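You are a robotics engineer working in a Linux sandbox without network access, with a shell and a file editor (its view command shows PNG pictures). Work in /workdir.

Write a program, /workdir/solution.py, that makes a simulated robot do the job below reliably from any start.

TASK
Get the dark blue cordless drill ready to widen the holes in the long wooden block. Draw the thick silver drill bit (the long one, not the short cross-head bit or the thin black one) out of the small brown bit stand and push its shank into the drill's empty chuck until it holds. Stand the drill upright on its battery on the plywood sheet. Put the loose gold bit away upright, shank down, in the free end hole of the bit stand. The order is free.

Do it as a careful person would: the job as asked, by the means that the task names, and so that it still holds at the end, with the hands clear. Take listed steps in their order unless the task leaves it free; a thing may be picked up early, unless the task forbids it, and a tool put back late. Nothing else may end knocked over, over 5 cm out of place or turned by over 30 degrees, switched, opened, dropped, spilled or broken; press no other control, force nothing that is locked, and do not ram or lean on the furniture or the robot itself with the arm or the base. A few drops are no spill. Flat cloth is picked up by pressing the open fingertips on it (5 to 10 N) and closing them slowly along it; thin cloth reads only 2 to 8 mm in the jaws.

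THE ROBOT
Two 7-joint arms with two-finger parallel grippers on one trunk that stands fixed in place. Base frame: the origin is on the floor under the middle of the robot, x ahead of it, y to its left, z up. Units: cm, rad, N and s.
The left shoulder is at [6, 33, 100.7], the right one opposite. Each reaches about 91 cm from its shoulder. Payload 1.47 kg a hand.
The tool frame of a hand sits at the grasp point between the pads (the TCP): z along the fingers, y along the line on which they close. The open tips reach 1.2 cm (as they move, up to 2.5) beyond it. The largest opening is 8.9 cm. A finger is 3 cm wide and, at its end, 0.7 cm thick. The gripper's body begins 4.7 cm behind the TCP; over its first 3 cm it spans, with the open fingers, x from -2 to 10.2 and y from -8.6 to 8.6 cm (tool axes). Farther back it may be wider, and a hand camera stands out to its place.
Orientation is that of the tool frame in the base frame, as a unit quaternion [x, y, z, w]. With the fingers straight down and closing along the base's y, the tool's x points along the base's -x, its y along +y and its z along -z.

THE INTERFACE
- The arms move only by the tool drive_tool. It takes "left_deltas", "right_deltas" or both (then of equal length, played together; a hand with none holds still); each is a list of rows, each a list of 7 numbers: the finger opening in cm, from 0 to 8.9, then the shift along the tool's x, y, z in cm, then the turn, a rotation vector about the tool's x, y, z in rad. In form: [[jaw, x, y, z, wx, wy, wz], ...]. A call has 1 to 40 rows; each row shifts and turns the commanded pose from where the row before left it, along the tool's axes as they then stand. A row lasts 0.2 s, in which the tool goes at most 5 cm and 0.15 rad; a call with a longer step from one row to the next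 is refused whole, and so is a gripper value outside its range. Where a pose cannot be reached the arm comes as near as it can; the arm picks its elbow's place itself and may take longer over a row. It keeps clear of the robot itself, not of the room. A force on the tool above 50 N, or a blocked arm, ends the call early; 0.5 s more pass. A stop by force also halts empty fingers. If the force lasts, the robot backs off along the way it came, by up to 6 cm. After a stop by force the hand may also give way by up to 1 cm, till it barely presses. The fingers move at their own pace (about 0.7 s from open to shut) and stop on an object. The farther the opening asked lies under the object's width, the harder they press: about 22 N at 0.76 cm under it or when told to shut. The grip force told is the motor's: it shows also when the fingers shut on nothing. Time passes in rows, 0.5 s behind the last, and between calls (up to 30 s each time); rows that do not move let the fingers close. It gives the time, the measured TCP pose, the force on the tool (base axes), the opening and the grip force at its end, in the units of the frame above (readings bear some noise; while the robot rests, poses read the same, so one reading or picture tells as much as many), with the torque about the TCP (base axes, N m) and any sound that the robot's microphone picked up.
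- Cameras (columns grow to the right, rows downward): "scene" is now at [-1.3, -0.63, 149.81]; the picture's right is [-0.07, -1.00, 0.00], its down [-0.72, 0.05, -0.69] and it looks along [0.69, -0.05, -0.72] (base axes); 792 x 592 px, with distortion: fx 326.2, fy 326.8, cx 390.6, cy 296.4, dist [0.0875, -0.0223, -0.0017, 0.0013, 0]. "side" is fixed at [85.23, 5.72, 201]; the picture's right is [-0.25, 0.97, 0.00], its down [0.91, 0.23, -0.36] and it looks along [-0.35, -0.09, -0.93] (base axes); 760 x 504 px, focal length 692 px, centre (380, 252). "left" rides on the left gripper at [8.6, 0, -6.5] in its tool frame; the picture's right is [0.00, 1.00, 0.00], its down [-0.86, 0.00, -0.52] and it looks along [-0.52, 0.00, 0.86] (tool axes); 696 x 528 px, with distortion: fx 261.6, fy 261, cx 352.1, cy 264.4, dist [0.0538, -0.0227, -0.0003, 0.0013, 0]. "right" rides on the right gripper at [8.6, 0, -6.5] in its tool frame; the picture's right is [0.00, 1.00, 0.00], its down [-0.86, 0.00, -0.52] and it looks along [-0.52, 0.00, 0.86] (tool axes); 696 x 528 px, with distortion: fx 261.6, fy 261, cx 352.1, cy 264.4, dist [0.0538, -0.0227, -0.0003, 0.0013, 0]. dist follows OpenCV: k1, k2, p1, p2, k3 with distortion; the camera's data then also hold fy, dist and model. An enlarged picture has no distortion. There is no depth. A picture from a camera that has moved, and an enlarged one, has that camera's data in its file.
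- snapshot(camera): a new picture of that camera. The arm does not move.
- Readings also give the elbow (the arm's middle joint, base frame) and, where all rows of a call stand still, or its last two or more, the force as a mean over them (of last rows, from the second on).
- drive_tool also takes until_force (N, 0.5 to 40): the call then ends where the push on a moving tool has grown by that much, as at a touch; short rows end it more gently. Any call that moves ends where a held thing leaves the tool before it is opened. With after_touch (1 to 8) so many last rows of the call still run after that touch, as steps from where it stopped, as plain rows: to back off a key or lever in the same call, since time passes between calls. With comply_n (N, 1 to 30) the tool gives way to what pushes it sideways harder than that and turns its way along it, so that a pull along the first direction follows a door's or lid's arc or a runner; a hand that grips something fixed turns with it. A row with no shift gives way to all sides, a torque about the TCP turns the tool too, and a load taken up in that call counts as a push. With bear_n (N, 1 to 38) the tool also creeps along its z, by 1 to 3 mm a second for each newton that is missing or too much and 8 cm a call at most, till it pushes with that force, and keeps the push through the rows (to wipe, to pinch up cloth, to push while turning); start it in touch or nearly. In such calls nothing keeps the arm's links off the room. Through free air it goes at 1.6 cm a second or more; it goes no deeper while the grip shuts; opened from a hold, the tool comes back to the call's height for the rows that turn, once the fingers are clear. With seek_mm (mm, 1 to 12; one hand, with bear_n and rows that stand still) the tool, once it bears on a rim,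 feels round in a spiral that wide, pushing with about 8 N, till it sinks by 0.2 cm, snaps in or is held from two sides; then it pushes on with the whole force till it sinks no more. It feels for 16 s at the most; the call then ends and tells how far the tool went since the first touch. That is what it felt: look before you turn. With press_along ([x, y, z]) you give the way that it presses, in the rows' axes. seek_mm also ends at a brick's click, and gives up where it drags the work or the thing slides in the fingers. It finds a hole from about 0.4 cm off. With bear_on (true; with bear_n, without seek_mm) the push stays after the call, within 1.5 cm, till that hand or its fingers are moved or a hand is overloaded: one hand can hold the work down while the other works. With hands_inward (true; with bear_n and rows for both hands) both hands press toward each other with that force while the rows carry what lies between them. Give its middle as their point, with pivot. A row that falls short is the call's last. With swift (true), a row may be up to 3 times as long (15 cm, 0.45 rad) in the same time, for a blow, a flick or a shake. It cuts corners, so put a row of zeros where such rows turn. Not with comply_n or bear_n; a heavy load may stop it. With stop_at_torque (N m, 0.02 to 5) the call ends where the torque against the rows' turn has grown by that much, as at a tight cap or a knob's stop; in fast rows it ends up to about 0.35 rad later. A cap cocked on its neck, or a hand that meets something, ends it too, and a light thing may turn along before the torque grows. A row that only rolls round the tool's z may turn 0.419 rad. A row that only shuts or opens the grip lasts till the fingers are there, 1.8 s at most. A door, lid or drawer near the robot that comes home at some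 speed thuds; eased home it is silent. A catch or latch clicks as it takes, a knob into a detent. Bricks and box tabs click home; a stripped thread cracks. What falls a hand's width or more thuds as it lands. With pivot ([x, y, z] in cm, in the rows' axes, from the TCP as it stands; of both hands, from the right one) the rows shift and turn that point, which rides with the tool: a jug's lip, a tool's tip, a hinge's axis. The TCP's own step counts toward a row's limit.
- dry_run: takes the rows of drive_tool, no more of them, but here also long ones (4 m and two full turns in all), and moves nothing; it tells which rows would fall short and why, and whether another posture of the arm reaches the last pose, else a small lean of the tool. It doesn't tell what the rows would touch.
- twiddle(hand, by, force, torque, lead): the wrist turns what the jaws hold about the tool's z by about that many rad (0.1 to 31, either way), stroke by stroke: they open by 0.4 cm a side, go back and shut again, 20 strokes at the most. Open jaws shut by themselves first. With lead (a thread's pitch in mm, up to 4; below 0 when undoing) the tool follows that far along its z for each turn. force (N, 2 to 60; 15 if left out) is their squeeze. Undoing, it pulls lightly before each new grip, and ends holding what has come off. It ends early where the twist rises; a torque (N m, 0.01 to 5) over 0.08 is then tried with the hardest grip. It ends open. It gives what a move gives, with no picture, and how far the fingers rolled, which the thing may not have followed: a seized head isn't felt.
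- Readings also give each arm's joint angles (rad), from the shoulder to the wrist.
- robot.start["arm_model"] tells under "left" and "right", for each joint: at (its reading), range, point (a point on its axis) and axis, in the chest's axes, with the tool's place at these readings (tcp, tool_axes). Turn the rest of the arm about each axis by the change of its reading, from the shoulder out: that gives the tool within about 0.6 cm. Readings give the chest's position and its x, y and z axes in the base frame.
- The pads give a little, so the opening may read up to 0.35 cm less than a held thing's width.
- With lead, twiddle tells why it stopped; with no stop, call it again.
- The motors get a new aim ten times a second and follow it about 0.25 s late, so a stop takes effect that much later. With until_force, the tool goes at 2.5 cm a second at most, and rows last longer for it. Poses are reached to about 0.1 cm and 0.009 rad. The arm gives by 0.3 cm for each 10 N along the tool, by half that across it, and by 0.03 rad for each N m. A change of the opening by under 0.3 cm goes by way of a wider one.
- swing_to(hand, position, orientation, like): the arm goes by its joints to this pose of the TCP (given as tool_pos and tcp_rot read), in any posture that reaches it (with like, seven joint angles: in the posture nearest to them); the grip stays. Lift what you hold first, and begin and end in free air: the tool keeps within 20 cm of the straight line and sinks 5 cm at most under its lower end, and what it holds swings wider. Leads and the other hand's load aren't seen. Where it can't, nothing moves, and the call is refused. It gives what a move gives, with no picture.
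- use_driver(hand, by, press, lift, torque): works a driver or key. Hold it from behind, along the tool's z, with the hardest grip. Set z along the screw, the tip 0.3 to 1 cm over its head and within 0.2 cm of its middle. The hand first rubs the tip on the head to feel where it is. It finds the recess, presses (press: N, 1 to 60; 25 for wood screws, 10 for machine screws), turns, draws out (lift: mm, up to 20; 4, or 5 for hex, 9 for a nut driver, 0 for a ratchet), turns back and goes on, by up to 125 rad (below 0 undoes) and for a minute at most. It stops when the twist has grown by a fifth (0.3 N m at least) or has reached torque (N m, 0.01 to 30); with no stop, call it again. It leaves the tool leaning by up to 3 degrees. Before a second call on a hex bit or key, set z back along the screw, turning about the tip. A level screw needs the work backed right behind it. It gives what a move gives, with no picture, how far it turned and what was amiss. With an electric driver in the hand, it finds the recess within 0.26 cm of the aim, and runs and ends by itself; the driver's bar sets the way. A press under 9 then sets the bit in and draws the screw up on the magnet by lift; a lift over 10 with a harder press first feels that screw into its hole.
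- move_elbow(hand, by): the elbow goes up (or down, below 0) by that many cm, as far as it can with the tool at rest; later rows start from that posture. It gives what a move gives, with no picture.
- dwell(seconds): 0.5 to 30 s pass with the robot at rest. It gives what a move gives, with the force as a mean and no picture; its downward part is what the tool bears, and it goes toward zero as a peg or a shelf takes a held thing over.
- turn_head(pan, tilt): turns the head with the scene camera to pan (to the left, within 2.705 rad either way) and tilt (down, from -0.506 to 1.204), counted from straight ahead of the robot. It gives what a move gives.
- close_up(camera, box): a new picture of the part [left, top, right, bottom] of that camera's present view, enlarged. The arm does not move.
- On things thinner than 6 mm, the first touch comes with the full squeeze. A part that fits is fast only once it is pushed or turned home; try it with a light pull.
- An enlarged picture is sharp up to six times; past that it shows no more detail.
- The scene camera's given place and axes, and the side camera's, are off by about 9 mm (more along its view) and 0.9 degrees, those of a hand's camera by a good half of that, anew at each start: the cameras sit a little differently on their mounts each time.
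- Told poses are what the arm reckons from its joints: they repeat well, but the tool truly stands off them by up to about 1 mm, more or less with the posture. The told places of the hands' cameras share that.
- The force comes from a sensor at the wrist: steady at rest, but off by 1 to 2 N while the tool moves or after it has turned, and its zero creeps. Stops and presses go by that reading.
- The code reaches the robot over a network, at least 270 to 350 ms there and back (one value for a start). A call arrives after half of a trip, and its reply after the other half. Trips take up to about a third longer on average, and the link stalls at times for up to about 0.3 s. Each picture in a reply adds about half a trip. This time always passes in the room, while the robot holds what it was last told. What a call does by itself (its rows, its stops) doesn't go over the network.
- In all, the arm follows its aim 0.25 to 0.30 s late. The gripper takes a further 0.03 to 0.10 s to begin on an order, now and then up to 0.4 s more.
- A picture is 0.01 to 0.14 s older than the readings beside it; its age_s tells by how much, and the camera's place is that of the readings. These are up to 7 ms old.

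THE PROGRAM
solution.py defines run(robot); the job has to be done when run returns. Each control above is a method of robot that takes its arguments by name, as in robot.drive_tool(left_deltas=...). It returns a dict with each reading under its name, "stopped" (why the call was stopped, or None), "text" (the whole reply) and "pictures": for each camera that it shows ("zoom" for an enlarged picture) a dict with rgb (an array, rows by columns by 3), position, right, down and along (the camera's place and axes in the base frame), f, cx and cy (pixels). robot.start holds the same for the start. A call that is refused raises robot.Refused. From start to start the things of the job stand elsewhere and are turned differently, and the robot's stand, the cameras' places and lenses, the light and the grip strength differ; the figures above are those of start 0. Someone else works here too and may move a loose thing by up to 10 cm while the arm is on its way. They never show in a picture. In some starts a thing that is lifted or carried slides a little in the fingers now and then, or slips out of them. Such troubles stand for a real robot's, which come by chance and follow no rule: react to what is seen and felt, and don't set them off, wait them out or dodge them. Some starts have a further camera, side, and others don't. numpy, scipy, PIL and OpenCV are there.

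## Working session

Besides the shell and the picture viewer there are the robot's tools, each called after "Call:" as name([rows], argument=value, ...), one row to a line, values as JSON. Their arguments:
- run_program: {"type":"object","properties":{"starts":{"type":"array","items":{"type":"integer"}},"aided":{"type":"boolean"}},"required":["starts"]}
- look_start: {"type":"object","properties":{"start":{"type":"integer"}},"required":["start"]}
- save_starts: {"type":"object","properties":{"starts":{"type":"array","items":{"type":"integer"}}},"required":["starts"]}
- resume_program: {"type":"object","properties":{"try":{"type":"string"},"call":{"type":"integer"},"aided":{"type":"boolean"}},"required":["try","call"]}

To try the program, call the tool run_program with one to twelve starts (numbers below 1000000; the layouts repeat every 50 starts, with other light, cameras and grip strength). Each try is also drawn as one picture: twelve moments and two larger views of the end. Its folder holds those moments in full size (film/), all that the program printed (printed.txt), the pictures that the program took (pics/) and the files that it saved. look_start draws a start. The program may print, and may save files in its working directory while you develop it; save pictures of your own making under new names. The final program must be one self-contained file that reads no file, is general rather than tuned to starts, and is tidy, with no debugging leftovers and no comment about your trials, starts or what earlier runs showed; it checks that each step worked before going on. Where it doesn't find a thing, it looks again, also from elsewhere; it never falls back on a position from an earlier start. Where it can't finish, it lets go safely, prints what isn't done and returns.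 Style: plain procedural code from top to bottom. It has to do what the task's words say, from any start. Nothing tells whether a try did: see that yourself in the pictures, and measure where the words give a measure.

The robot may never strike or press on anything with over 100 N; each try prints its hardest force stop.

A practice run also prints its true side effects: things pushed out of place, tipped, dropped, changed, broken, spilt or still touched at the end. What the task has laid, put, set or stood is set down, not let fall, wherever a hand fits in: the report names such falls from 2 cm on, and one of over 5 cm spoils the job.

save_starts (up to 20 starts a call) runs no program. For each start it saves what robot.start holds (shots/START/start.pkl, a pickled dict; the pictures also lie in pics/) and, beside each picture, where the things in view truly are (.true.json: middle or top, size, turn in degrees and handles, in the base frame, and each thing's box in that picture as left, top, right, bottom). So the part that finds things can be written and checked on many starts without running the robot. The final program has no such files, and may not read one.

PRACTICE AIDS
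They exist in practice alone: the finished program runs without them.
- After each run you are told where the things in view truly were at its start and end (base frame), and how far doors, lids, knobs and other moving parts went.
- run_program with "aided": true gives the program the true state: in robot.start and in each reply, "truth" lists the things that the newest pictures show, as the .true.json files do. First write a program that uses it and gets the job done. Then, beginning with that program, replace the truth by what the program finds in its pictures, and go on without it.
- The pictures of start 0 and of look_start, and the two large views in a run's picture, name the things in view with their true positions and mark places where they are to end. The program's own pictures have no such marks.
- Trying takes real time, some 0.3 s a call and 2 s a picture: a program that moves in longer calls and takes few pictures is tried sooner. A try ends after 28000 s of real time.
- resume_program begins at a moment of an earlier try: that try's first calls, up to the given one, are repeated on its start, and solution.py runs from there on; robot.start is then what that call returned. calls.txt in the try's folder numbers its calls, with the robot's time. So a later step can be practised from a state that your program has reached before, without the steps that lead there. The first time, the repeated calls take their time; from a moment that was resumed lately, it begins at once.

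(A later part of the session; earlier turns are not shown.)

View /workdir/runs/058_start206/film.png

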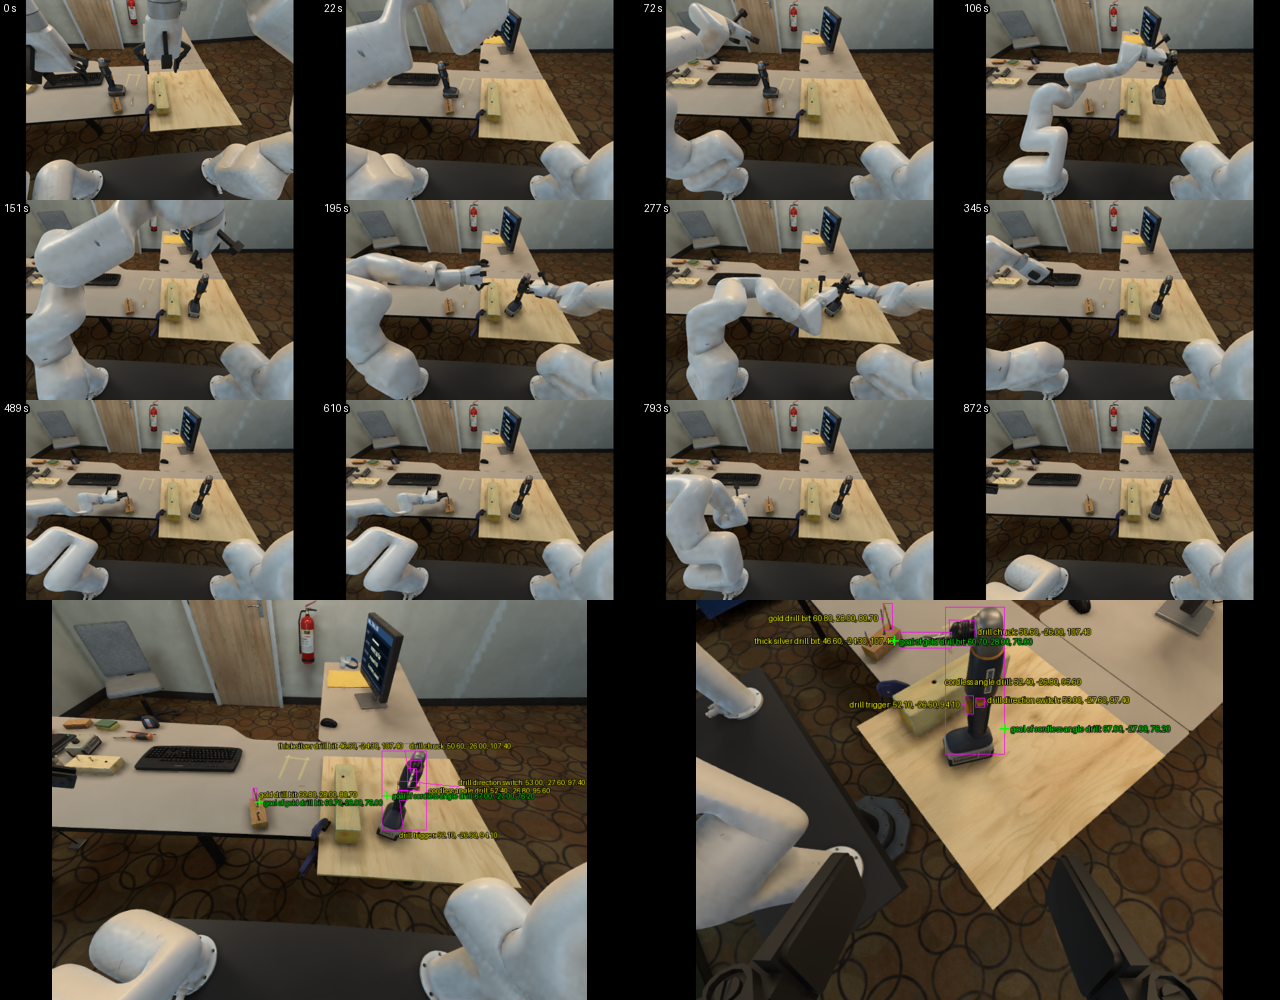

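```bash
cd /workdir && cp solution.py fallback3.py && sed -n 520,940p solution.py
```

```text
        errors = least_squares(misses, errors, loss='cauchy', f_scale=slack, x_scale=np.tile([1, 1, 1, 0.02, 0.02, 0.02], 2)).x
    heights = np.concatenate([meeting(*pair)[0][:, 2] for pair in pairs])[abs(misses(errors)) < 0.002]
    common = max(np.arange(60, 90, 0.1), key=lambda level: np.sum(abs(heights - level) < 0.3))
    world['desk'] = np.median(heights[abs(heights - common) < 0.4]) - PLYWOOD_THICK


# ---------------------------------------------------------------- finding things

def ramp(value, zero, one):
    return np.clip((value - zero) / (one - zero), 0, 1)


def tint(rgb):
    """Lightness, redness and yellowness as logarithms."""
    red, green, blue = np.moveaxis(np.log(rgb + 8), -1, 0)
    return np.stack([(red + green + blue) / 3, red - green, green - blue], -1)


def desk_tint(world, pictures):
    """The grey of the desk as one camera sees it; all colours are judged against it."""
    points = sheet_of_points(np.array([65, 15, world['desk']]), (25, 45), 0.5)
    seen = np.vstack([tint(colours(picture, points, True)).reshape(-1, 3) for picture in pictures])
    seen = seen[seen[:, 0] > np.nanpercentile(seen[:, 0], 90) - 0.5]
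    return np.median(seen[seen[:, 2] < np.percentile(seen[:, 2], 15) + 0.06], 0)


def shade(world, picture, points, kind, unhidden=True):
    """How much each point looks like a kind of surface, from 0 to 1."""
    light, red, yellow = np.moveaxis(tint(colours(picture, points, unhidden)) - world['grey'][picture['camera']], -1, 0)
    return {'dark': ramp(light, -0.4, -0.9),
            'black': ramp(light, -0.9, -1.4),
            'red': ramp(red, 0.5, 0.8),
            'desk': ramp(abs(yellow), 0.2, 0.1) * ramp(light, -0.7, -0.4),
            'pale wood': ramp(yellow, 0.05, 0.11) * ramp(light, -0.6, -0.35),
            'brown': ramp(red, 0.09, 0.15) * ramp(light, -1.0, -0.7),
            'orange': ramp(red, 0.12, 0.25) * ramp(yellow, 0.3, 0.55) * ramp(light, -1.4, -1.0),
            'gold': ramp(red, 0.03, 0.1) * ramp(yellow, 0.22, 0.38),
            'silver': ramp(abs(yellow), 0.25, 0.15) * ramp(light, -1.3, -0.9),
            'violet': ramp(yellow, -0.25, -0.36)}[kind]


def agreed(world, pictures, points, kind, power=2):
    """The shade of points over all pictures that show them; only what truly lies at the points agrees."""
    shades = np.array([shade(world, picture, points, kind) for picture in pictures])
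    return (np.nansum(shades, 0) / np.maximum(np.isfinite(shades).sum(0), np.sqrt(len(pictures)))) ** power


def patch(u, v, half_length, half_width, rim=0):
    """Weights that average over a rectangle, less the average over a rim round it."""
    step = np.hypot(u[0, 1] - u[0, 0], v[0, 1] - v[0, 0])
    beyond = np.maximum(abs(u) - half_length, abs(v) - half_width)
    inner = ramp(beyond, step / 2, -step / 2)
    outer = ramp(beyond - rim, step / 2, -step / 2) - inner
    return inner / inner.sum() - outer / max(outer.sum(), 1e-9)


def hoop(u, v, radius, width):
    """Weights that average along a circle."""
    weights = np.exp(-0.5 * ((np.hypot(u, v) - radius) / width) ** 2)
    return weights / weights.sum()


def best_fit(points, layers, size, yaws):
    """Place, yaw and score of the best fit of a pattern; a layer is a map and a function that gives its weights."""
    step = np.linalg.norm(points[0, 1] - points[0, 0])
    near = sheet_of_points(np.zeros(3), (size, size), step)
    best = (None, None, -np.inf)
    for yaw in yaws:
        u, v = near @ heading(yaw), near @ heading(yaw + np.pi / 2)
        score = sum(cv2.filter2D(np.float32(layer), -1, weights(u, v), borderType=cv2.BORDER_CONSTANT)
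                    for layer, weights in layers)
        if score.max() > best[2]:
            best = (points.reshape(-1, 3)[score.argmax()], yaw, score.max())
    return best


def work_area(world, height, step):
    return sheet_of_points(np.array([62, 0, world['desk'] + height]), (38, 66), step)


def find_fixtures(world, pictures):
    """Note the wooden block and the clamp as obstacles, and the spots with room to set the drill or a bit down."""
    points = work_area(world, BLOCK_HEIGHT, 0.4)
    holes = (agreed(world, pictures, points, 'dark'),
             lambda u, v: hoop(abs(u) - BLOCK_HOLE, v, 0, 0.4) - hoop(abs(u) - BLOCK_HOLE, v, 1.8, 0.4))
    wood = (agreed(world, pictures, points, 'pale wood'), lambda u, v: patch(u, v, 17, 4))
    top, yaw, score = best_fit(points, [holes, wood], 18, np.radians(np.arange(0, 180, 3)))
    if score < 1.15:
        raise Trouble('the wooden block is not in sight')
    world['boxes']['block'] = (top, np.array([19.6, 5.7]), yaw)
    points = work_area(world, 6, 0.4)
    clamp = (agreed(world, pictures, points, 'violet'), lambda u, v: patch(u, v, 5, 1))
    top, yaw, score = best_fit(points, [clamp], 6, np.radians(np.arange(0, 180, 10)))
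    if score > 0.1:
        world['boxes']['clamp'] = (top + 3 * UP, np.array([9, 2.5]), yaw)
    points = work_area(world, PLYWOOD_THICK, 1)
    sheet = np.uint8(ndimage.binary_opening(agreed(world, pictures, points, 'pale wood') > 0.3, iterations=8))
    sheet = cv2.fillConvexPoly(sheet, cv2.convexHull(cv2.findNonZero(sheet)), 1) if sheet.any() else sheet
    well_inside = ndimage.distance_transform_edt(np.pad(sheet, 1))[1:-1, 1:-1] > 23
    roomy = well_inside & (room_gap(world, points[..., None, :] + 7 * UP, np.zeros(1)) > 9.9)
    if not roomy.any():
        raise Trouble('the plywood sheet is not in sight')
    world['spots'], world['plywood'] = points[roomy], KDTree(points[sheet > 0, :2])
    points = work_area(world, 0, 1)
    open_desk = ndimage.binary_erosion(agreed(world, pictures, points, 'desk') > 0.4, iterations=9)
    bare = np.vstack([points[open_desk], world['spots']])
    world['bare'] = bare[bare[:, 0] < max(62, bare[:, 0].min() + 3)]


def surface_under(world, points):
    """The height of the desk, the plywood, the block or the bit stand under points."""
    height = world['desk'] + PLYWOOD_THICK * (world['plywood'].query(points[..., :2])[0] < 0.8)
    for top, half, yaw in (world['boxes'][name] for name in ('block', 'stand') if name in world['boxes']):
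        height = np.where((abs((points - top) @ turn(UP, yaw))[..., :2] < half).all(-1), top[2], height)
    return height


def find_ring(world, pictures, near, doubt):
    """The exact middle of the drill's orange ring, or None."""
    points = sheet_of_points(near, (doubt + 4, doubt + 4), 0.04)
    orange = np.nansum([shade(world, picture, points, 'orange', False) for picture in pictures], 0) / len(pictures)
    place, _, score = best_fit(points, [(orange, lambda u, v: hoop(u, v, RING_RADIUS, 0.1) - hoop(u, v, 3.4, 0.2))], 4, [0.0])
    return place if score > 0.035 and np.linalg.norm(place - near) < doubt else None


def find_drill(world, pictures):
    """The middle of the upright drill's orange ring and the yaw of its chuck, or None."""
    fits = []
    for base in (0, PLYWOOD_THICK):
        points = work_area(world, base + RING_HEIGHT, 0.4)
        ring = (agreed(world, pictures, points, 'orange', 1),
                lambda u, v: 2 * (hoop(u, v, RING_RADIUS, 0.25) - hoop(u, v, 4, 0.4)))
        body = (agreed(world, pictures, points - 3 * UP, 'dark'), lambda u, v: patch(u, v, 1.5, 1.5) / 2)
        handle = (agreed(world, pictures, points - 16 * UP, 'dark'), lambda u, v: patch(u, v, 1, 1) / 2)
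        battery = (agreed(world, pictures, points - 22.6 * UP, 'dark'), lambda u, v: patch(u - 2, v, 6, 3.5, 1))
        chuck = (agreed(world, pictures, points + CHUCK_RISE * UP, 'dark'), lambda u, v: patch(u - 4.2, v, 1.6, 1.3, 1) / 2)
        ground = (1 - agreed(world, pictures, points - RING_HEIGHT * UP, 'dark'), lambda u, v: hoop(u - 2, v, 10.5, 0.7))
        fits.append(best_fit(points, [ring, body, handle, battery, chuck, ground], 14, np.radians(np.arange(0, 360, 4))))
    place, yaw, score = max(fits, key=lambda fit: fit[2])
    ring = find_ring(world, pictures, np.r_[place[:2], surface_under(world, place) + RING_HEIGHT], 2)
    return (ring, yaw) if score > 2.2 and ring is not None else None


def fit_stand(world, pictures, points, yaws):
    """The middle of the stand's top among level points at its height and the yaw of its row of holes, or None."""
    top = (agreed(world, pictures, points, 'brown'), lambda u, v: patch(u, v, 7, 3, 1.2))
    place, yaw, score = best_fit(points, [top], 9.5, yaws)
    return (place, yaw) if score > 0.45 else None


def find_stand(world, pictures):
    return fit_stand(world, pictures, work_area(world, STAND_HEIGHT, 0.4), np.radians(np.arange(0, 180, 6)))


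def stand_has_moved(world, picture):
    """Whether the desk shows where the stand's top should be."""
    middle, yaw = world['stand']
    top = sheet_of_points(middle, (6.6, 2.6), 0.2, heading(yaw), heading(yaw + np.pi / 2))
    return np.mean(shade(world, picture, top, 'desk') > 0.5) > 0.15


def read_stand(world, pictures, middle, yaw):
    """For each slot, how much it looks empty, like the thin black bit and like the red-banded cross-head bit."""
    side, above = pictures[0], pictures[-1]
    looks = []
    for along in SLOTS:
        hole = middle + along * heading(yaw)
        column = sheet_of_points(hole + 3.5 * UP, (0.6, 3), 0.05, heading(yaw), UP)
        empty = shade(world, above, sheet_of_points(hole, (0.25, 0.25), 0.05), 'black', False)
        black, red = (np.nan_to_num(shade(world, side, column, kind, False)) for kind in ('black', 'red'))
        looks.append([np.nan_to_num(empty).mean(), black.max(1).mean(), 8 * red.mean()])
    return np.array(looks)


def gold_stands_in(world, picture, hole, yaw):
    """Whether golden flutes rise over a hole of the stand."""
    flutes = sheet_of_points(hole + 3.8 * UP, (0.7, 2.8), 0.05, heading(yaw), UP)
    return np.nan_to_num(shade(world, picture, flutes, 'gold', False)).max(1).mean() > 0.8


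def find_hole(picture, points, radius):
    """The middle of a round dark opening in a sheet of points, or None."""
    step = np.linalg.norm(points[0, 1] - points[0, 0])
    light = cv2.GaussianBlur(np.log(np.nan_to_num(colours(picture, points).mean(2)) + 2), None, 0.025 / step)
    ways = heading(np.radians(np.arange(0, 360, 15)))[:, :2] / step
    outside, inside = (np.array([ndimage.shift(light, (radius + side) * way, order=1, mode='nearest') for way in ways])
                       for side in (0.05, -0.05))
    score = np.sqrt(np.maximum(outside - inside, 0)).mean(0)
    return points.reshape(-1, 3)[score.argmax()] if score.max() > 0.7 else None


def locate_hole(pictures, points, radius):
    """Where the lines of sight to an opening cross, or None if they do not."""
    seen = [(find_hole(picture, points, radius), picture['place']) for picture in pictures]
    seen = np.array([(point, unit(point - eye)) for point, eye in seen if point is not None])
    if len(seen) < 2:
        return None
    across = np.eye(3) - seen[:, 1, :, None] * seen[:, 1, None]
    place = np.linalg.lstsq(across.sum(0), apply(across, seen[:, 0]).sum(0), rcond=None)[0]
    return place if np.linalg.norm(apply(across, place - seen[:, 0]), axis=1).max() < 0.15 else None


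def bit_maps(world, pictures, points, kind):
    """For each picture, how much level points stand out like a gold or silver bit's body, and like its flutes."""
    step = np.linalg.norm((points[0, 1] - points[0, 0])[:2])
    maps = []
    for picture in pictures:
        rgb, metal = np.nan_to_num(colours(picture, points)), shade(world, picture, points, kind)
        excess = tint(rgb) - tint(np.float32(cv2.medianBlur(np.uint8(rgb), 2 * int(1.5 / step) + 1)))
        odd = np.where(np.isnan(metal), np.nan, ramp(np.linalg.norm(excess * [1, 2, 2], axis=-1), 0.05, 0.25))
        if kind == 'gold':
            maps.append([odd, metal * ramp(excess[..., 2], 0.03, 0.18)])
        else:
            maps.append([odd * metal, metal * ramp(cv2.cornerMinEigenVal(excess[..., 0], int(0.8 / step)) / step ** 2, 0, 0.06)])
    return np.array(maps)


def whole_bit(u, v):
    """Weights for a lying bit with nothing beside it or beyond its ends."""
    return patch(u, v, 4.7, 0.3) - patch(u, abs(v) - 1, 4.7, 0.25) / 2 - patch(abs(u) - 5.6, v, 0.5, 0.3) / 2


def shank_end(u, v, half):
    """Weights for a shank of this half width that ends at the origin."""
    return patch(u + 2, v, 2, half) - patch(u + 1.5, abs(v) - half - 0.37, 1.5, 0.33) - patch(u - 0.6, v, 0.6, half) / 3


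def fit_bit(world, pictures, points, kind, yaws, possible=True):
    """The middle of a level gold or silver bit among the possible points at its height, its yaw and a score."""
    maps = bit_maps(world, pictures, points, kind)
    body, flutes = possible * np.nansum(maps, 0) / np.maximum(np.isfinite(maps).sum(0), len(pictures) / 2) / 2
    return best_fit(points, [(body, whole_bit), (flutes, lambda u, v: patch(u + 1.5, v, 3.2, 0.3, 0.6))], 6.5, yaws)


def fit_standing_bit(world, pictures, feet, possible):
    """The foot of an upright gold bit among the possible points of a surface, None for its yaw, and a score."""
    column = np.mean([bit_maps(world, pictures, feet + height * UP, 'gold')[:, 1] for height in (3.8, 4.8, 5.8, 6.8, 8.4)], 0)
    score = 1.4 * possible * cv2.blur((np.nansum(np.sqrt(column), 0) / np.maximum(np.isfinite(column).sum(0), 2.3)) ** 2, (3, 3))
    return feet.reshape(-1, 3)[score.argmax()], None, score.max()


def find_loose_bit(world, pictures, kind):
    """The middle and yaw of a lying bit, or the foot of a standing one with None for its yaw; None if there is neither."""
    ground = sheet_of_points(np.array([62, 10, 0]), (30, 65), 0.18)
    surface, fits = surface_under(world, ground), []
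    for height in np.unique(surface):
        beyond = 0.18 * ndimage.distance_transform_edt(surface != height)
        part = ndimage.find_objects(np.uint8(beyond < 7))[0]
        points, possible = ground[part] + height * UP, beyond[part] < 4
        for decoy in world['decoys']:
            possible &= np.linalg.norm(points - decoy, axis=-1) > 3
        fits.append(fit_bit(world, pictures, points + 0.35 * UP, kind, np.radians(np.arange(0, 360, 5)), possible))
        if kind == 'gold':
            free = (beyond[part] == 0) & (room_gap(world, points[..., None, :] + 3 * UP, np.ones(1), [0, 'stand']) > 0)
            fits.append(fit_standing_bit(world, pictures, points, possible & free))
    place, yaw, score = max(fits, key=lambda fit: fit[2])
    if score > 0.42:
        return place, yaw
    world['decoys'] = []
    return None


def toward_shank(picture, middle, yaw):
    """The direction from a lying bit's middle to its smooth end, or None if neither end shows flutes."""
    ways = (heading(yaw), -heading(yaw))
    ends = [tint(colours(picture, sheet_of_points(middle + 3.2 * way, (1, 0.2), 0.05, way, np.cross(UP, way)))) for way in ways]
    ripples = [np.nan_to_num(end.std(1), nan=1).mean() for end in ends]
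    return ways[np.argmin(ripples)] if max(ripples) > 0.05 else None


def find_held_bit(pictures, poses, end, way):
    """The shank's end and direction (tool axes) of the bit in the fingers, from what differs between two pictures."""
    sight = unit(poses[0][0] - pictures[0]['place']) @ poses[0][1]
    if abs(sight[1]) < 0.25 or np.isnan(colours(pictures[-1], (poses[-1][0] + poses[-1][1] @ end)[None, None], True)).any():
        return None
    flat = sheet_of_points(np.array([end[0], end[2], 0]), (7, 7), 0.04)
    changes = []
    for place, tool in poses:
        first, second = (tint(cv2.blur(colours(picture, place + flat[..., [0, 2, 1]] @ tool.T), (3, 3))) for picture in pictures)
        changes.append(ramp(np.linalg.norm((first - second) * [1, 2, 2], axis=-1), 0.05, 0.12))
    moving = np.nan_to_num(np.min(changes, 0)) * ((abs(flat[..., 0]) > 1.6) | (flat[..., 1] > FINGER_END))
    broadside = np.linalg.norm(np.cross(sight, way))
    half, rim = 0.33 * broadside / abs(sight[1]), 0.33 * abs(sight @ way) / broadside
    yaws = yaw_of(way[[0, 2]]) + np.radians(np.arange(-45, 46))
    place, yaw, score = best_fit(flat, [(moving, lambda u, v: shank_end(u, v, half))], 4.4, yaws)
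    way = heading(yaw)[[0, 2, 1]]
    return (place[[0, 2, 1]] - rim * way, way) if score > 0.6 else None


# ---------------------------------------------------------------- keeping track of things

def park(world, hand):
    side = 1 if hand == 'left' else -1
    reach(world, hand, [(0, [(np.array([30.0, 52 * side, 118]), pointing(-0.9 * side, 0.7))], None)], WIDE)


def note_drill(world, ring, yaw, doubt=0.0):
    world['drill'] = (ring, yaw)
    world['boxes']['drill'] = (ring + 1.5 * heading(yaw) + 4.6 * UP, np.array([4.5, 3.2]) + doubt, yaw)
    world['boxes']['battery'] = (ring + 2.3 * heading(yaw) - 21 * UP, np.array([6.5, 3.8]), yaw)
    if world['fitted']:
        world['boxes']['fitted bit'] = (ring + 9.5 * heading(yaw) + 3.3 * UP, np.array([3.8, 0.8]) + doubt, yaw)


def note_stand(world, middle, yaw, heights=(BIT_LENGTH - HOLE_DEPTH,) * 4):
    world['stand'] = (middle, yaw)
    world['boxes']['stand'] = (middle, np.array([7, 3]), yaw)
    for slot, (along, height) in enumerate(zip(SLOTS, heights)):
        world['boxes'][slot] = (middle + along * heading(yaw) + height * UP, np.array([0.3, 0.3]), yaw)


def look_around(world):
    """Pictures of the whole desk from all round, taken from above everything that may stand on it."""
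    world['boxes']['unseen'] = (np.array([78, 0, 110]), np.array([40, 90]), 0.0)
    pictures = []
    for side, *angles in SURVEY_VIEWS:
        aim = np.array([58, side + (0, 6, -6)[world['failures'] % 3], 76])
        try:
            reach(world, 'left', [(0, [eye_pose(aim, *angles, 58)], None)], WIDE)
        except Trouble:
            continue
        rest(world, 'left', 1)
        pictures.append(snap(world, 'left'))
    del world['boxes']['unseen']
    return pictures + [snap(world, 'scene')]


def search(world, name, near, find, *details):
    """Find a thing in wide views of the place where it was last, or else in views from all round."""
    found = find(world, [look_from(world, near, yaw, dip, 40, 40) for yaw, dip in ((-1.6, 55), (-0.8, 80), (0, 55))], *details)
    found = found or find(world, look_around(world), *details)
    if found is None:
        raise Trouble(f'the {name} is not in sight')
    return found


def survey(world):
    """Calibrate the cameras on pictures of the desk, and find the larger things in them."""
    world['boxes'] = {'unseen': (np.array([78, 0, 110]), np.array([40, 90]), 0.0)}
    world['read'] = world['robot'].turn_head(pan=0.05, tilt=0.85)
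    park(world, 'right')
    pictures = look_around(world)
    if len(pictures) < 6:
        raise Trouble('too few views of the desk could be taken')
    calibrate(world, pictures)
    world['grey'] = {'left': desk_tint(world, pictures[:-1]), 'scene': desk_tint(world, pictures[-1:])}
    find_fixtures(world, pictures)
    drill, stand = find_drill(world, pictures), find_stand(world, pictures)
    if drill is None or stand is None:
        raise Trouble('the drill or the bit stand is not in sight')
    note_drill(world, *drill)
    note_stand(world, *stand)


def locate_drill(world):
    note_drill(world, *world['drill'], doubt=10)
    note_drill(world, *search(world, 'upright drill', world['drill'][0] - 5 * UP, find_drill))


def locate_chuck(world):
    """The mouth of the chuck and the direction into it."""
    ring, yaw = world['drill']
    near = ring + CHUCK_RISE * UP + CHUCK_REACH * heading(yaw)
    pictures = [look_from(world, (near + ring) / 2, yaw + np.pi + side, dip, 21, 5.5)
                for side, dip in ((0, 45), (0, 17), (-0.6, 30))]
    mouth = locate_hole(pictures, sheet_of_points(near, (2.5, 2), 0.015, heading(yaw + np.pi / 2), -UP), BORE_RADIUS)
    ring = find_ring(world, pictures, ring, 2.5)
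    if mouth is None or ring is None:
        raise Trouble("the chuck's mouth is not in sight")
    note_drill(world, ring, yaw_of(mouth - ring))
    return mouth, -heading(yaw_of(mouth - ring))


def view_stand(world):
    """Pictures of the stand from the side and from above."""
    middle, yaw = world['stand']
    across = min(yaw + np.pi / 2, yaw - np.pi / 2, key=lambda angle: heading(angle) @ ([6, 45, 0] - middle))
    return [look_from(world, middle + 2 * UP, across + side, dip, 28, 9) for side, dip in ((0, 50), (np.pi, 80))]


def locate_stand(world):
    """Measure the stand afresh; for the gold and the silver bit give their slot, its opening and whether they stand in it."""
    note_stand(world, *search(world, 'bit stand', world['stand'][0], find_stand))
    pictures = view_stand(world)
    middle, yaw = world['stand']
    found = fit_stand(world, pictures, sheet_of_points(middle, (11, 11), 0.07), yaw + np.radians(np.arange(-8, 8.1, 0.7)))
    if found is None or np.linalg.norm(found[0] - middle) > 1.5:
        raise Trouble('the bit stand has moved')
    readings = [(angle, read_stand(world, pictures, found[0], angle)) for angle in (found[1], found[1] + np.pi)]
    guesses = list(itertools.product(readings, world['orders']))  # an order: the free, black, cross-head and silver slots
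    (yaw, looks), order = guesses[np.argmax([looks[list(order[:3])].trace() for (_, looks), order in guesses])]
    world['orders'] = [order]
    heights = np.full(4, BIT_LENGTH - HOLE_DEPTH)
    heights[order[2]] *= 0.7
    slots = {}
    for kind, slot in (('gold', order[0]), ('silver', order[3])):
        near = found[0] + SLOTS[slot] * heading(yaw)
        filled = looks[slot, 0] < 0.6 and (kind == 'silver' or gold_stands_in(world, pictures[0], near, yaw))
        hole = locate_hole(pictures, sheet_of_points(near, (1.2, 1.2), 0.015), HOLE_RADIUS)
        slots[kind] = (slot, near if hole is None else hole, filled)
        heights[slot] *= filled
    note_stand(world, found[0], yaw, heights)
    return slots


# ---------------------------------------------------------------- the drill

def on_plywood(world):
    return np.linalg.norm(world['spots'][:, :2] - world['drill'][0][:2], axis=1).min() < 7


def ease_off(world, hand):
    """Give way to what presses on the opened fingers, until nothing does."""
    for _ in range(10):
        rest(world, hand, 3)
        push = np.array(world['read'].get(hand + '_mean force', force_now(world, hand)))
        if np.linalg.norm(push) < 0.8:
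            return
        shift_by(world, hand, 0.7 * unit(push), 0.3)
```

```bash
cd /workdir && sed -n 940,1382p solution.py
```

```text
def grip_drill(world, hand, path):
    """Close in on the drill as long as it is seen in its place and nothing is touched; tell whether it is gripped."""
    ring = world['drill'][0]
    set_jaw(world, hand, WIDE)
    for place, tool in path[1:]:
        seen = find_ring(world, [snap(world, 'left', ring, 10)], ring, 0.8)
        if seen is None or glide(world, hand, [(place + seen - ring, tool)], 0.5, until_force=4):
            break
    else:
        if 5 < set_jaw(world, hand, 0) < 6.4:
            return True
        set_jaw(world, hand, WIDE)
    place, tool = pose_now(world, hand)
    glide(world, hand, [(np.r_[path[0][0][:2], place[2]], tool), path[0]], 1)
    return False


def carry_options(world):
    """Ways to take the drill by its body just under the chuck, lift it over the block and set it on the plywood."""
    (ring, yaw), spots = world['drill'], world['spots']
    options = []
    for ahead, slant, pitch, facing in itertools.product((57, 53), (95, 105, 115), (0.21, 0.35), (165, 175, 185, 195)):
        spot = spots[np.linalg.norm(spots[:, :2] - (ahead, spots[:, 1].max() - 2), axis=1).argmin()]
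        tool, last = pointing(yaw + np.radians(slant), pitch), pointing(np.radians(facing + slant), pitch)
        grip, end = ring - 1.05 * UP + 0.3 * tool[:, 2], spot + (RING_HEIGHT - 1.05) * UP
        path = [(grip - back * tool[:, 2] + rise * UP, tool) for back, rise in ((8, 10), (8, 0), (4, 0), (0, 0), (0, 15))]
        path += [(end - back * heading(yaw_of(last[:, 2])) + rise * UP, last)
                 for back, rise in ((0, 14), (0, 2.5), (0, -2), (8, -2))]
        options.append((0.003 * (facing - 165) ** 2 + 0.2 * (slant - 95) + 10 * (pitch - 0.21) + 0.3 * (57 - ahead), path, slant))
    return options


def set_drill_down(world):
    """Lower the held drill till it stands and open the fingers without brushing it."""
    shift_by(world, 'left', (world['desk'] + RING_HEIGHT - 3 - pose_now(world, 'left')[0][2]) * UP, 0.2, until_force=6)
    shift_by(world, 'left', -0.4 * UP, 0.15)
    for opening, drop in ((6.8, 1.3), (WIDE, 0)):
        set_jaw(world, 'left', opening)
        shift_by(world, 'left', -drop * UP, 0.3)
        ease_off(world, 'left')


def carry_drill(world):
    """Lift the drill over to the plywood and set it down; if it does not get there, set it back where it stood."""
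    ring = world['drill'][0]
    note_drill(world, *world['drill'], doubt=10)
    path, slant = reach(world, 'left', carry_options(world), WIDE, ['drill'])
    posture = joints_now(world, 'left')
    if not grip_drill(world, 'left', path[:4]):
        return
    lifted = not glide(world, 'left', path[4:5], 2, eased=True)
    if lifted and not falls_short(world, 'left', path[5:]) and not glide(world, 'left', path[5:6], 1, eased=True):
        glide(world, 'left', path[6:7], 2, eased=True)
    else:
        world['dead ends'].append(posture)
        rest(world, 'left', 5)
        if holds(world, 'left'):
            glide(world, 'left', path[4:5], 1, eased=True)
    if holds(world, 'left'):
        set_drill_down(world)
    set_jaw(world, 'left', WIDE)
    place, tool = pose_now(world, 'left')
    note_drill(world, np.r_[place[:2], ring[2] + PLYWOOD_THICK], yaw_of(tool[:, 2]) - np.radians(slant))
    shift_by(world, 'left', -8 * heading(yaw_of(tool[:, 2])))
    shift_by(world, 'left', (path[4][0][2] - place[2]) * UP)


def stand_drill(world):
    """Carry the drill onto the plywood and see it standing there."""
    if not on_plywood(world):
        carry_drill(world)
    locate_drill(world)
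    if not on_plywood(world):
        raise Trouble('the drill is not on the plywood yet')


def steady_drill(world):
    """Take hold of the standing drill with the right hand and swivel its chuck toward the left hand."""
    ring, yaw = world['drill']
    pivot = ring + 1.5 * heading(yaw)
    options = []
    for facing, slant in itertools.product(np.radians([140, 150, 160]), np.radians([90, 105, 120])):
        yaws = yaw + np.linspace(0, wrap(facing - yaw), 4)
        arc = [(pivot - 1.5 * heading(angle) - 2.75 * UP, pointing(angle - slant, 0.21)) for angle in yaws]
        grip, tool = arc[0]
        options.append((5 * facing + 15 * slant, [(grip - back * tool[:, 2], tool) for back in (10, 4)] + arc, facing))
    look_from(world, ring, -0.9, 55, 38, 10)
    path, facing = reach(world, 'right', options, WIDE, ['drill'])
    if not grip_drill(world, 'right', path[:3]):
        park(world, 'right')
        locate_drill(world)
        raise Trouble('the right hand did not get hold of the drill')
    glide(world, 'right', path[3:], 1, 0.05)
    note_drill(world, pivot - 1.5 * heading(facing), facing)


def release_drill(world):
    set_jaw(world, 'right', WIDE)
    shift_by(world, 'right', -10 * pose_now(world, 'right')[1][:, 2])
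    park(world, 'right')


# ---------------------------------------------------------------- the bits

def lift_bit(world, kind, foot, slot):
    """Grip an upright bit by its flutes and lift it: the silver one from above, the gold one more from the side."""
    height, pitch, thinnest = (7, np.pi / 2, 0.62) if kind == 'silver' else (6.3, np.pi / 6, 0.45)
    options = []
    for spin, tilt in itertools.product(np.radians(np.arange(0, 360, 30)), np.radians([0, 15, -15, 30, -30, 45, -45])):
        tool = pointing(world['stand'][1] + spin, pitch + tilt)
        grip = foot + height * UP - 0.7 * tool[:, 2]
        options.append((10 * abs(tilt) + 3 * abs(np.sin(spin)), [(grip + rise * UP, tool) for rise in (14, 6, 0)], None))
    path, _ = reach(world, 'left', options, 2.4, [slot])
    set_jaw(world, 'left', 2.4)
    glide(world, 'left', path[1:2])
    clear = not stand_has_moved(world, snap(world, 'left')) and not glide(world, 'left', path[2:], 0.4, until_force=4)
    if clear and not stand_has_moved(world, snap(world, 'left')):
        if not thinnest < set_jaw(world, 'left', 0) < 1:
            set_jaw(world, 'left', 2.4)
            world['decoys'].append(foot)
        place, tool = pose_now(world, 'left')
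        world['held'] = ((foot - place) @ tool * [1, 0, 1], -UP @ path[2][1])
        shift_by(world, 'left', 4 * UP, 0.5)
    glide(world, 'left', path[:1], 2)
    if not holds(world, 'left'):
        raise Trouble(f'the {kind} bit did not come up with the fingers')


def lay_bit_down(world):
    """Lay the held bit on a bare spot with room all round it, as flat as the hand allows."""
    end, way = world['held']
    room = room_gap(world, world['bare'][:, None] + 9 * UP, np.zeros(1))
    spot = world['bare'][np.argmax(5 * np.minimum(room, 12) - np.linalg.norm(world['bare'][:, :2] - (55, 25), axis=1))]
    options = []
    for yaw, pitch in itertools.product(np.radians(np.arange(0, 360, 30)), np.radians(np.arange(20, 161, 5))):
        tool = pointing(yaw, pitch)
        ends = np.array([end, end - BIT_LENGTH * way]) @ tool.T
        down = spot - np.r_[ends[:, :2].mean(0), ends[:, 2].min() - 0.35]
        options.append((20 * abs(tool[2] @ way), [(down + rise * UP, tool) for rise in (11, 5, -0.5)], None))
    path, _ = reach(world, 'left', options, PINCH)
    glide(world, 'left', path[1:2], 0.5, until_force=4)
    glide(world, 'left', path[2:], 0.15, until_force=3)
    set_jaw(world, 'left', PINCH)
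    glide(world, 'left', path[:1], 2)


def drag_bit(world):
    """Slide the pinched bit toward the open desk, turning its shank toward the robot, and let go; give where it then lies."""
    (place, tool), (end, way) = pose_now(world, 'left'), world['held']
    balls = np.vstack([hand_balls(0.6), np.column_stack([np.linspace(end, end - BIT_LENGTH * way, 9), np.full(9, 0.3)])])
    first, askew = (place + 0.4 * UP, tool), wrap(2.7 - yaw_of(tool @ way))
    options = []
    for yaw, part in itertools.product(np.radians(np.arange(0, 360, 15)), (0, 0.25, 0.5, 1)):
        last = (first[0] + 7 * heading(yaw), turn(UP, part * askew) @ tool)
        gaps = [room_gap(world, at + balls[:, :3] @ axes.T, balls[:, 3]) for at, axes in between(first, last, 0.7, 0.1)]
        middle = last[0] + last[1] @ (end - BIT_LENGTH / 2 * way)
        cramped = 4 * np.mean(np.maximum(5 - np.array(gaps), 0)) + 20 * max(0.5 - min(gaps), 0)
        remote = 0.5 * KDTree(world['bare']).query(middle)[0]
        options.append((cramped + remote + 3 * abs(askew) * (1 - part), [first, last], None))
    path = choose_path(world, 'left', options, 0.6, from_here=True)[1] or min(options, key=lambda option: option[0])[1]
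    glide(world, 'left', path, 0.4, 0.08, until_force=4)
    shift_by(world, 'left', -11 * UP, 0.12, until_force=3)
    set_jaw(world, 'left', PINCH)
    shift_by(world, 'left', 11 * UP)
    return pose_now(world, 'left')[0] - 13 * UP


def raise_bit(world):
    """Stand the pinched bit up about its shank's end, so that it cannot fall far, and lift it; tell whether there is room."""
    (place, tool), end = pose_now(world, 'left'), world['held'][0]
    foot = place + tool @ end + 0.4 * UP
    options = []
    for yaw, rise in itertools.product(np.radians(np.arange(-150, -65, 10)), (0.5, 2, 4, 7, 11)):
        upright = pointing(yaw, 0)
        ends = [(foot, tool)] + between((foot, tool), (foot + rise * UP, upright), 3, 0.35) + [(foot + 12 * UP, upright)]
        options.append((rise + abs(yaw + 1.5), [(point - axes @ end, axes) for point, axes in ends], None))
    path = choose_path(world, 'left', options, 0.8, from_here=True)[1]
    if path and glide(world, 'left', path, 1.5, 0.12):
        shift_by(world, 'left', 8 * UP)
    return path is not None


def roll_bit_out(world, middle, way):
    """Roll a bit under the fingertips a little way from the thing that it lies against."""
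    options = []
    for side, offset, lean, back in itertools.product((1, -1), (0.3, 0.8, 1.2), (0, 0.15), (0, 2.5, -2.5)):
        away = side * np.cross(UP, way)
        tool = pointing(yaw_of(away), np.pi / 2 + lean)
        top = middle - back * way + 0.3 * UP + tool @ [offset, 0, -FINGER_END]
        path = [(top + shift, tool) for shift in (11 * UP, UP, 0, 3 * away)]
        options.append((8 * offset + 20 * lean + 0.3 * abs(back), path, away))
    path, away = reach(world, 'left', options, PINCH)
    set_jaw(world, 'left', PINCH)
    if not glide(world, 'left', path[1:2], 0.5, until_force=4) and shift_by(world, 'left', -2 * UP, 0.1, until_force=2.5):
        place, tool = pose_now(world, 'left')
        glide(world, 'left', [(place - 0.3 * UP + far * away, tool) for far in (0, 3)], 0.2)
    shift_by(world, 'left', 11 * UP)


def pinch_options(world, middle, way):
    """Ways to pinch a lying bit, each tagged with whether the bit can be raised from that grip."""
    options = []
    for back, roll, lean in itertools.product((2.5, 3.3, 1.6, 5, 0, -1, -2, -3, -4, -5), (np.pi, 0), LEANS):
        tool = turn(way, lean) @ pointing(yaw_of(way), np.pi / 2, roll)
        grip = middle - back * way - (FINGER_END - 0.3) * tool[:, 2]
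        ready = 1 < back < 4 and roll > 0 and lean == 0 and way[1] > -0.2  # a shank pointing right would flip the wrist
        cost = abs(back - 2.5) if ready else 0.2 * abs(back) + 150 * lean ** 2 + 4 / (1 + world['failures'])
        options.append((cost, [(grip + 13 * UP + 4 * way, tool)] + [(grip + rise * UP, tool) for rise in (11, 1, 0)], ready))
    return options


def pinch_bit(world, kind, near, yaw):
    """Pinch a lying bit with the fingertips flat on the surface; tell whether that could be done by its flutes."""
    picture = look_from(world, near, yaw_of(near - [6, 33, 0]), 85, 25, 8)
    points, yaws = sheet_of_points(near, (8, 8), 0.06), yaw + np.radians(np.r_[-6:7:1.5, 174:187:1.5])
    middle, yaw, score = fit_bit(world, [picture], points, kind, yaws)
    way = toward_shank(picture, middle, yaw)
    if score < 0.45 or way is None:
        world['decoys'] += [near, middle]
        raise Trouble(f'the {kind} bit is not where it seemed to be')
    options = pinch_options(world, middle, way)
    if choose_path(world, 'left', options, PINCH)[0] is None:
        roll_bit_out(world, middle, way)
        raise Trouble(f'there was no room for the fingers beside the {kind} bit')
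    path, ready = reach(world, 'left', options, PINCH)
    set_jaw(world, 'left', PINCH)
    seen, _, score = fit_bit(world, [snap(world, 'left', middle, 8)], points, kind, yaws)
    aside = seen - middle - (seen - middle) @ way * way
    if score < 0.3 or np.linalg.norm(aside) > 0.6:
        raise Trouble(f'the {kind} bit has moved')
    path = [(place + aside, tool) for place, tool in path]
    if not glide(world, 'left', path[1:3], 0.5, until_force=4):
        shift_by(world, 'left', -2.6 * UP, 0.1, until_force=3)
        shift_by(world, 'left', -0.25 * UP, 0.1)
        set_jaw(world, 'left', 0)
        place, tool = pose_now(world, 'left')
        along = np.array([np.sign(way @ tool[:, 0]), 0, 0])
        world['held'] = (((middle - place) @ way + BIT_LENGTH / 2) * along + (FINGER_END - 0.3) * UP, along)
    if not holds(world, 'left'):
        glide(world, 'left', path[1:2], 2)
        raise Trouble(f'the fingers missed the {kind} bit')
    return ready


def pick_up_bit(world, kind, near):
    """Take a loose bit up by its flutes; one that lies askew or too near other things is first slid into the open."""
    for _ in range(4):
        near, yaw = search(world, f'{kind} bit', near, find_loose_bit, kind)
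        if yaw is None:
            lift_bit(world, kind, near, 0)
            break
        if pinch_bit(world, kind, near, yaw) and raise_bit(world):
            break
        near = drag_bit(world)
    if not holds(world, 'left'):
        raise Trouble(f'the {kind} bit did not come up with the fingers')


def carry_bit(world, options, ignore):
    """Bring the held bit to the beginning of the best of these paths, on a straight line if the arm can; give that path."""
    here, end = pose_now(world, 'left'), world['held'][0]
    straight = []
    for own, path, _ in options:
        ends = np.array([place + tool @ end for place, tool in between(here, path[0], 1, 0.1)])
        if room_gap(world, ends, np.ones(len(ends))) > 0:
            straight.append((own + np.linalg.norm(turn_between(here[1], path[0][1])), [here] + path, path))
    path = choose_path(world, 'left', straight, 0.8, ignore, from_here=True)[2]
    if path is None:
        return reach(world, 'left', options, 0.8, ignore)[0]
    if glide(world, 'left', path[:1], 1.5, 0.12):
        raise Trouble('the left arm was stopped on its way')
    return path


def line_up(world, mouth, inward, radius, standoff, ignore=()):
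    """Bring the held bit before a hole and let the head measure the two; give the hole's place and the tool's axes."""
    sight = unit(mouth - world['whole']['scene']['place'])
    for _ in range(3):
        end, way = world['held']
        aligned, sideways = Rotation.align_vectors([inward], [way])[0].as_matrix(), np.cross([0, 1, 0], way)
        options = []
        for roll, lean in itertools.product(np.radians(np.arange(0, 360, 12)), (0, 0.05, -0.05)):
            tool = turn(inward, roll) @ aligned @ turn([0, 1, 0], lean)
            near = mouth - tool @ end - standoff * inward
            path = [(near + 1.5 * tool @ sideways, tool), (near, tool), (near + (standoff + HOLE_DEPTH) * inward, tool)]
            options.append((10 * max(0.6 - abs(tool[:, 1] @ sight), 0) + 40 * abs(lean), path, None))
        path = carry_bit(world, options, ignore)
        pictures, poses = [], []
        for pose in path[:2]:
            glide(world, 'left', [pose], 1)
            snap(world, 'left')
            pictures.append(snap(world, 'scene', mouth - 0.7 * standoff * inward, standoff + 2))
            poses.append(pose_now(world, 'left'))
        if not holds(world, 'left'):
            raise Trouble('the bit has slipped out')
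        world['held'] = find_held_bit(pictures, poses, end, way) or (end, way)
        slip = angle_about(np.array([0, 1, 0]), way, world['held'][1])
        if abs(slip) < 0.06:
            break
    tool = path[0][1]
    seen = find_hole(pictures[-1], sheet_of_points(mouth, (1, 1), 0.015, unit(np.cross(tool[:, 1], inward)), tool[:, 1]), radius)
    if seen is not None and world['held'][0] is not end:
        mouth = seen + (mouth - seen) @ tool[:, 1] / (sight @ tool[:, 1]) * sight
    return mouth, tool, pictures[-1]


def depth_in(world, mouth, inward):
    place, tool = pose_now(world, 'left')
    return (place + tool @ world['held'][0] - mouth) @ inward


def feel_for_hole(world, mouth, inward, tool):
    """Try light touches, each at the likeliest place left, till the shank slides in; tell whether it did."""
    end = world['held'][0]
    spots = sheet_of_points(mouth, (0.6, 0.6), 0.02, unit(np.cross(tool[:, 1], inward)), tool[:, 1])
    chance = np.exp(-np.linalg.norm(spots - mouth, axis=-1) / 0.12)
    glide(world, 'left', [(mouth - inward - tool @ end, tool)], 0.4, until_force=4)
    for _ in range(20 + 10 * min(world['failures'], 3)):
        aim = spots.reshape(-1, 3)[ndimage.gaussian_filter(chance, 2.5).argmax()] - tool @ end
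        back = (pose_now(world, 'left')[0] - 0.25 * inward, tool)
        before = (aim + (depth_in(world, mouth, inward) - 0.25) * inward, tool)
        glide(world, 'left', [back, before, (aim + 1.1 * inward, tool)], 0.06, until_force=3)
        place, actual = pose_now(world, 'left')
        if not holds(world, 'left') or depth_in(world, mouth, inward) > 0.7:
            return holds(world, 'left')
        missed = np.linalg.norm(np.cross(spots - place - actual @ end, inward), axis=-1)
        chance *= 1 - 0.9 * np.exp(-(missed / 0.085) ** 4)
    return False


def push_home(world, mouth, inward):
    """Push the bit into the chuck, harder if need be, till it stands a light pull; tell whether it does."""
    for force in (14, 22, 30):
        shift_by(world, 'left', (3.8 - depth_in(world, mouth, inward)) * inward, 0.1, until_force=force)
        home = 'snap' in world['read'].get('heard', '') or depth_in(world, mouth, inward) > 2.1
        rest(world, 'left')
        if home and shift_by(world, 'left', -max(depth_in(world, mouth, inward) - 1.3, 1) * inward, 0.05, until_force=5):
            return holds(world, 'left')
    return False


def seat_bit(world, hole):
    """Lower the held bit into a hole of the stand and let go of it on the bottom; tell whether that was done."""
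    hole, tool, picture = line_up(world, hole, -UP, HOLE_RADIUS, 9)
    seated = False
    if not stand_has_moved(world, picture) and feel_for_hole(world, hole, -UP, tool):
        for force in (3, 4, 6):
            deeper = (HOLE_DEPTH + 0.8 - depth_in(world, hole, -UP)) * tool @ world['held'][1]
            seated = shift_by(world, 'left', deeper, 0.06, until_force=force) and depth_in(world, hole, -UP) > 1.5
            if seated:
                break
    if seated or not holds(world, 'left'):
        set_jaw(world, 'left', PINCH)
        shift_by(world, 'left', -1.5 * tool[:, 2], 0.5)
    shift_by(world, 'left', 10 * UP, 1)
    return seated


def stow_bit(world, kind, near):
    """See to it that a bit stands shank down in its slot of the stand, picking it up if it is loose; give the slot."""
    slot, hole, filled = locate_stand(world)[kind]
    if filled and kind == 'silver':
        return slot
    pick_up_bit(world, kind, near)
    seated = seat_bit(world, hole) or (holds(world, 'left') and seat_bit(world, hole))
    if holds(world, 'left'):
        lay_bit_down(world)
    if not seated or not locate_stand(world)[kind][2]:
        raise Trouble(f'the {kind} bit is not in its hole')
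    return slot


def fit_silver_bit(world):
    """Push the silver bit into the chuck while the right hand steadies the drill."""
    if not holds(world, 'right'):
        if not on_plywood(world):
            stand_drill(world)
        steady_drill(world)
    mouth, inward = locate_chuck(world)
    if not holds(world, 'left'):
        slot = stow_bit(world, 'silver', np.r_[(mouth + world['stand'][0])[:2] / 2, world['desk']])
        middle, yaw = world['stand']
        lift_bit(world, 'silver', middle + SLOTS[slot] * heading(yaw) - HOLE_DEPTH * UP, slot)
    mouth, tool, _ = line_up(world, mouth, inward, BORE_RADIUS, 5, ['drill'])
    world['fitted'] = feel_for_hole(world, mouth, inward, tool) and push_home(world, mouth, inward)
    if world['fitted']:
        set_jaw(world, 'left', 3)
    shift_by(world, 'left', -8 * inward, 1)
    note_drill(world, *world['drill'])
    if not world['fitted']:
        raise Trouble('the silver bit did not go into the chuck')


def put_gold_bit_away(world):
    free_hands(world)
    stow_bit(world, 'gold', world['stand'][0])


# ---------------------------------------------------------------- the job

def free_hands(world):
    """Leave whatever the hands still hold standing or lying safely."""
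    if holds(world, 'right'):
        release_drill(world)
    if holds(world, 'left'):
        lay_bit_down(world)


def withdraw(world):
    free_hands(world)
    park(world, 'left')


def attempt(world, step, name, tries=12):
    """Repeat a step till it works; tell whether it did."""
    world['dead ends'] = []
    for failures in range(tries):
        world['failures'] = failures
        try:
            if world['jaw']['left'] == 0 and not holds(world, 'left'):
                set_jaw(world, 'left', PINCH)
            step(world)
            return True
        except (Trouble, world['robot'].Refused) as trouble:
            print(f'Trouble in {name}: {trouble}')
    print(f'Not done: {name}')
    return False


def run(robot):
    world = new_world(robot)
    if not attempt(world, survey, 'finding the things on the desk', 3):
        print('Not done: standing the drill on the plywood, fitting the silver bit and putting the gold bit away')
        return
    if attempt(world, stand_drill, 'standing the drill on the plywood', 5):
        attempt(world, fit_silver_bit, 'fitting the silver bit')
        attempt(world, free_hands, 'letting go of the drill', 3)
        attempt(world, stand_drill, 'leaving the drill upright on the plywood', 3)
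    else:
        print('Not done: fitting the silver bit')
    attempt(world, put_gold_bit_away, 'putting the gold bit away')
    attempt(world, withdraw, 'moving the hands clear', 3)
```

```bash
cd /workdir && ls runs/058_start206 | head; sed -n 175,380p runs/058_start206/calls.txt | cut -c1-200 | awk 'NR%1==0' | head -150
```

```text
calls.txt
film
film.png
pics
printed.txt
solution.py
175 353.3 s swing_to
176 354.4 s drive_tool
177 354.8 s close_up
178 364.7 s swing_to
179 365.9 s drive_tool
180 366.2 s close_up
181 371.2 s swing_to
182 371.6 s dry_run
183 373.2 s drive_tool
184 373.6 s close_up
185 381.1 s drive_tool
186 384.4 s drive_tool
187 385.9 s drive_tool
188 387.8 s drive_tool
189 388.5 s dry_run
190 388.9 s dry_run
191 389.4 s dry_run
192 389.9 s dry_run
193 396.1 s drive_tool
194 396.5 s dry_run
195 396.9 s dry_run
196 397.2 s dry_run
197 400.0 s drive_tool
198 401.1 s drive_tool
199 401.4 s snapshot
200 402.0 s close_up
201 403.4 s drive_tool
202 403.8 s snapshot
203 404.3 s close_up
204 410.5 s drive_tool
205 418.5 s drive_tool
206 422.4 s drive_tool
207 426.8 s drive_tool
208 431.4 s drive_tool
209 435.5 s drive_tool
210 440.1 s drive_tool
211 444.4 s drive_tool
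212 449.1 s drive_tool
213 453.5 s drive_tool
214 458.4 s drive_tool
215 462.9 s drive_tool
216 468.1 s drive_tool
217 473.0 s drive_tool
218 478.4 s drive_tool
219 483.6 s drive_tool
220 489.0 s drive_tool
221 493.6 s drive_tool
222 497.9 s drive_tool
223 502.2 s drive_tool
224 507.5 s drive_tool
225 510.6 s drive_tool
226 511.1 s dry_run
227 512.5 s drive_tool
228 513.7 s drive_tool
229 514.1 s snapshot
230 514.6 s close_up
231 516.0 s drive_tool
232 516.4 s snapshot
233 516.9 s close_up
234 523.0 s drive_tool
235 531.1 s drive_tool
236 535.1 s drive_tool
237 539.2 s drive_tool
238 543.7 s drive_tool
239 547.9 s drive_tool
240 552.3 s drive_tool
241 556.8 s drive_tool
242 561.4 s drive_tool
243 566.3 s drive_tool
244 571.4 s drive_tool
245 576.4 s drive_tool
246 581.2 s drive_tool
247 586.3 s drive_tool
248 591.0 s drive_tool
249 595.6 s drive_tool
250 599.7 s drive_tool
251 604.9 s drive_tool
252 610.0 s drive_tool
253 615.1 s drive_tool
254 619.3 s drive_tool
255 622.4 s drive_tool
256 626.3 s swing_to
257 627.7 s swing_to
258 629.3 s swing_to
259 629.7 s dry_run
260 633.2 s drive_tool
261 641.1 s drive_tool
262 642.8 s drive_tool
263 644.9 s drive_tool
264 648.5 s swing_to
265 649.6 s drive_tool
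266 650.0 s close_up
267 652.9 s swing_to
268 653.9 s drive_tool
269 654.3 s close_up
270 657.0 s swing_to
271 658.1 s drive_tool
272 658.5 s close_up
273 661.5 s swing_to
274 662.5 s drive_tool
275 662.9 s close_up
276 667.1 s swing_to
277 668.4 s swing_to
278 671.9 s swing_to
279 672.9 s drive_tool
280 673.3 s close_up
281 677.7 s swing_to
282 678.8 s drive_tool
283 679.2 s close_up
284 682.1 s swing_to
285 683.2 s drive_tool
286 683.6 s close_up
287 686.3 s swing_to
288 687.4 s drive_tool
289 687.7 s close_up
290 697.6 s swing_to
291 698.6 s drive_tool
292 699.0 s close_up
293 701.6 s swing_to
294 701.9 s dry_run
295 703.4 s drive_tool
296 703.8 s close_up
297 711.2 s drive_tool
298 714.3 s drive_tool
299 715.8 s drive_tool
300 717.7 s drive_tool
301 718.1 s dry_run
302 718.5 s dry_run
303 724.3 s drive_tool
304 726.0 s drive_tool
305 729.7 s swing_to
306 730.8 s drive_tool
307 731.1 s close_up
308 733.8 s swing_to
309 734.9 s drive_tool
310 735.2 s close_up
311 738.0 s swing_to
312 739.1 s drive_tool
313 739.5 s close_up
314 742.5 s swing_to
315 743.6 s drive_tool
316 743.9 s close_up
317 748.2 s swing_to
318 749.4 s swing_to
319 752.9 s swing_to
320 754.0 s drive_tool
321 754.3 s close_up
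322 759.0 s swing_to
323 760.1 s drive_tool
324 760.4 s close_up
```

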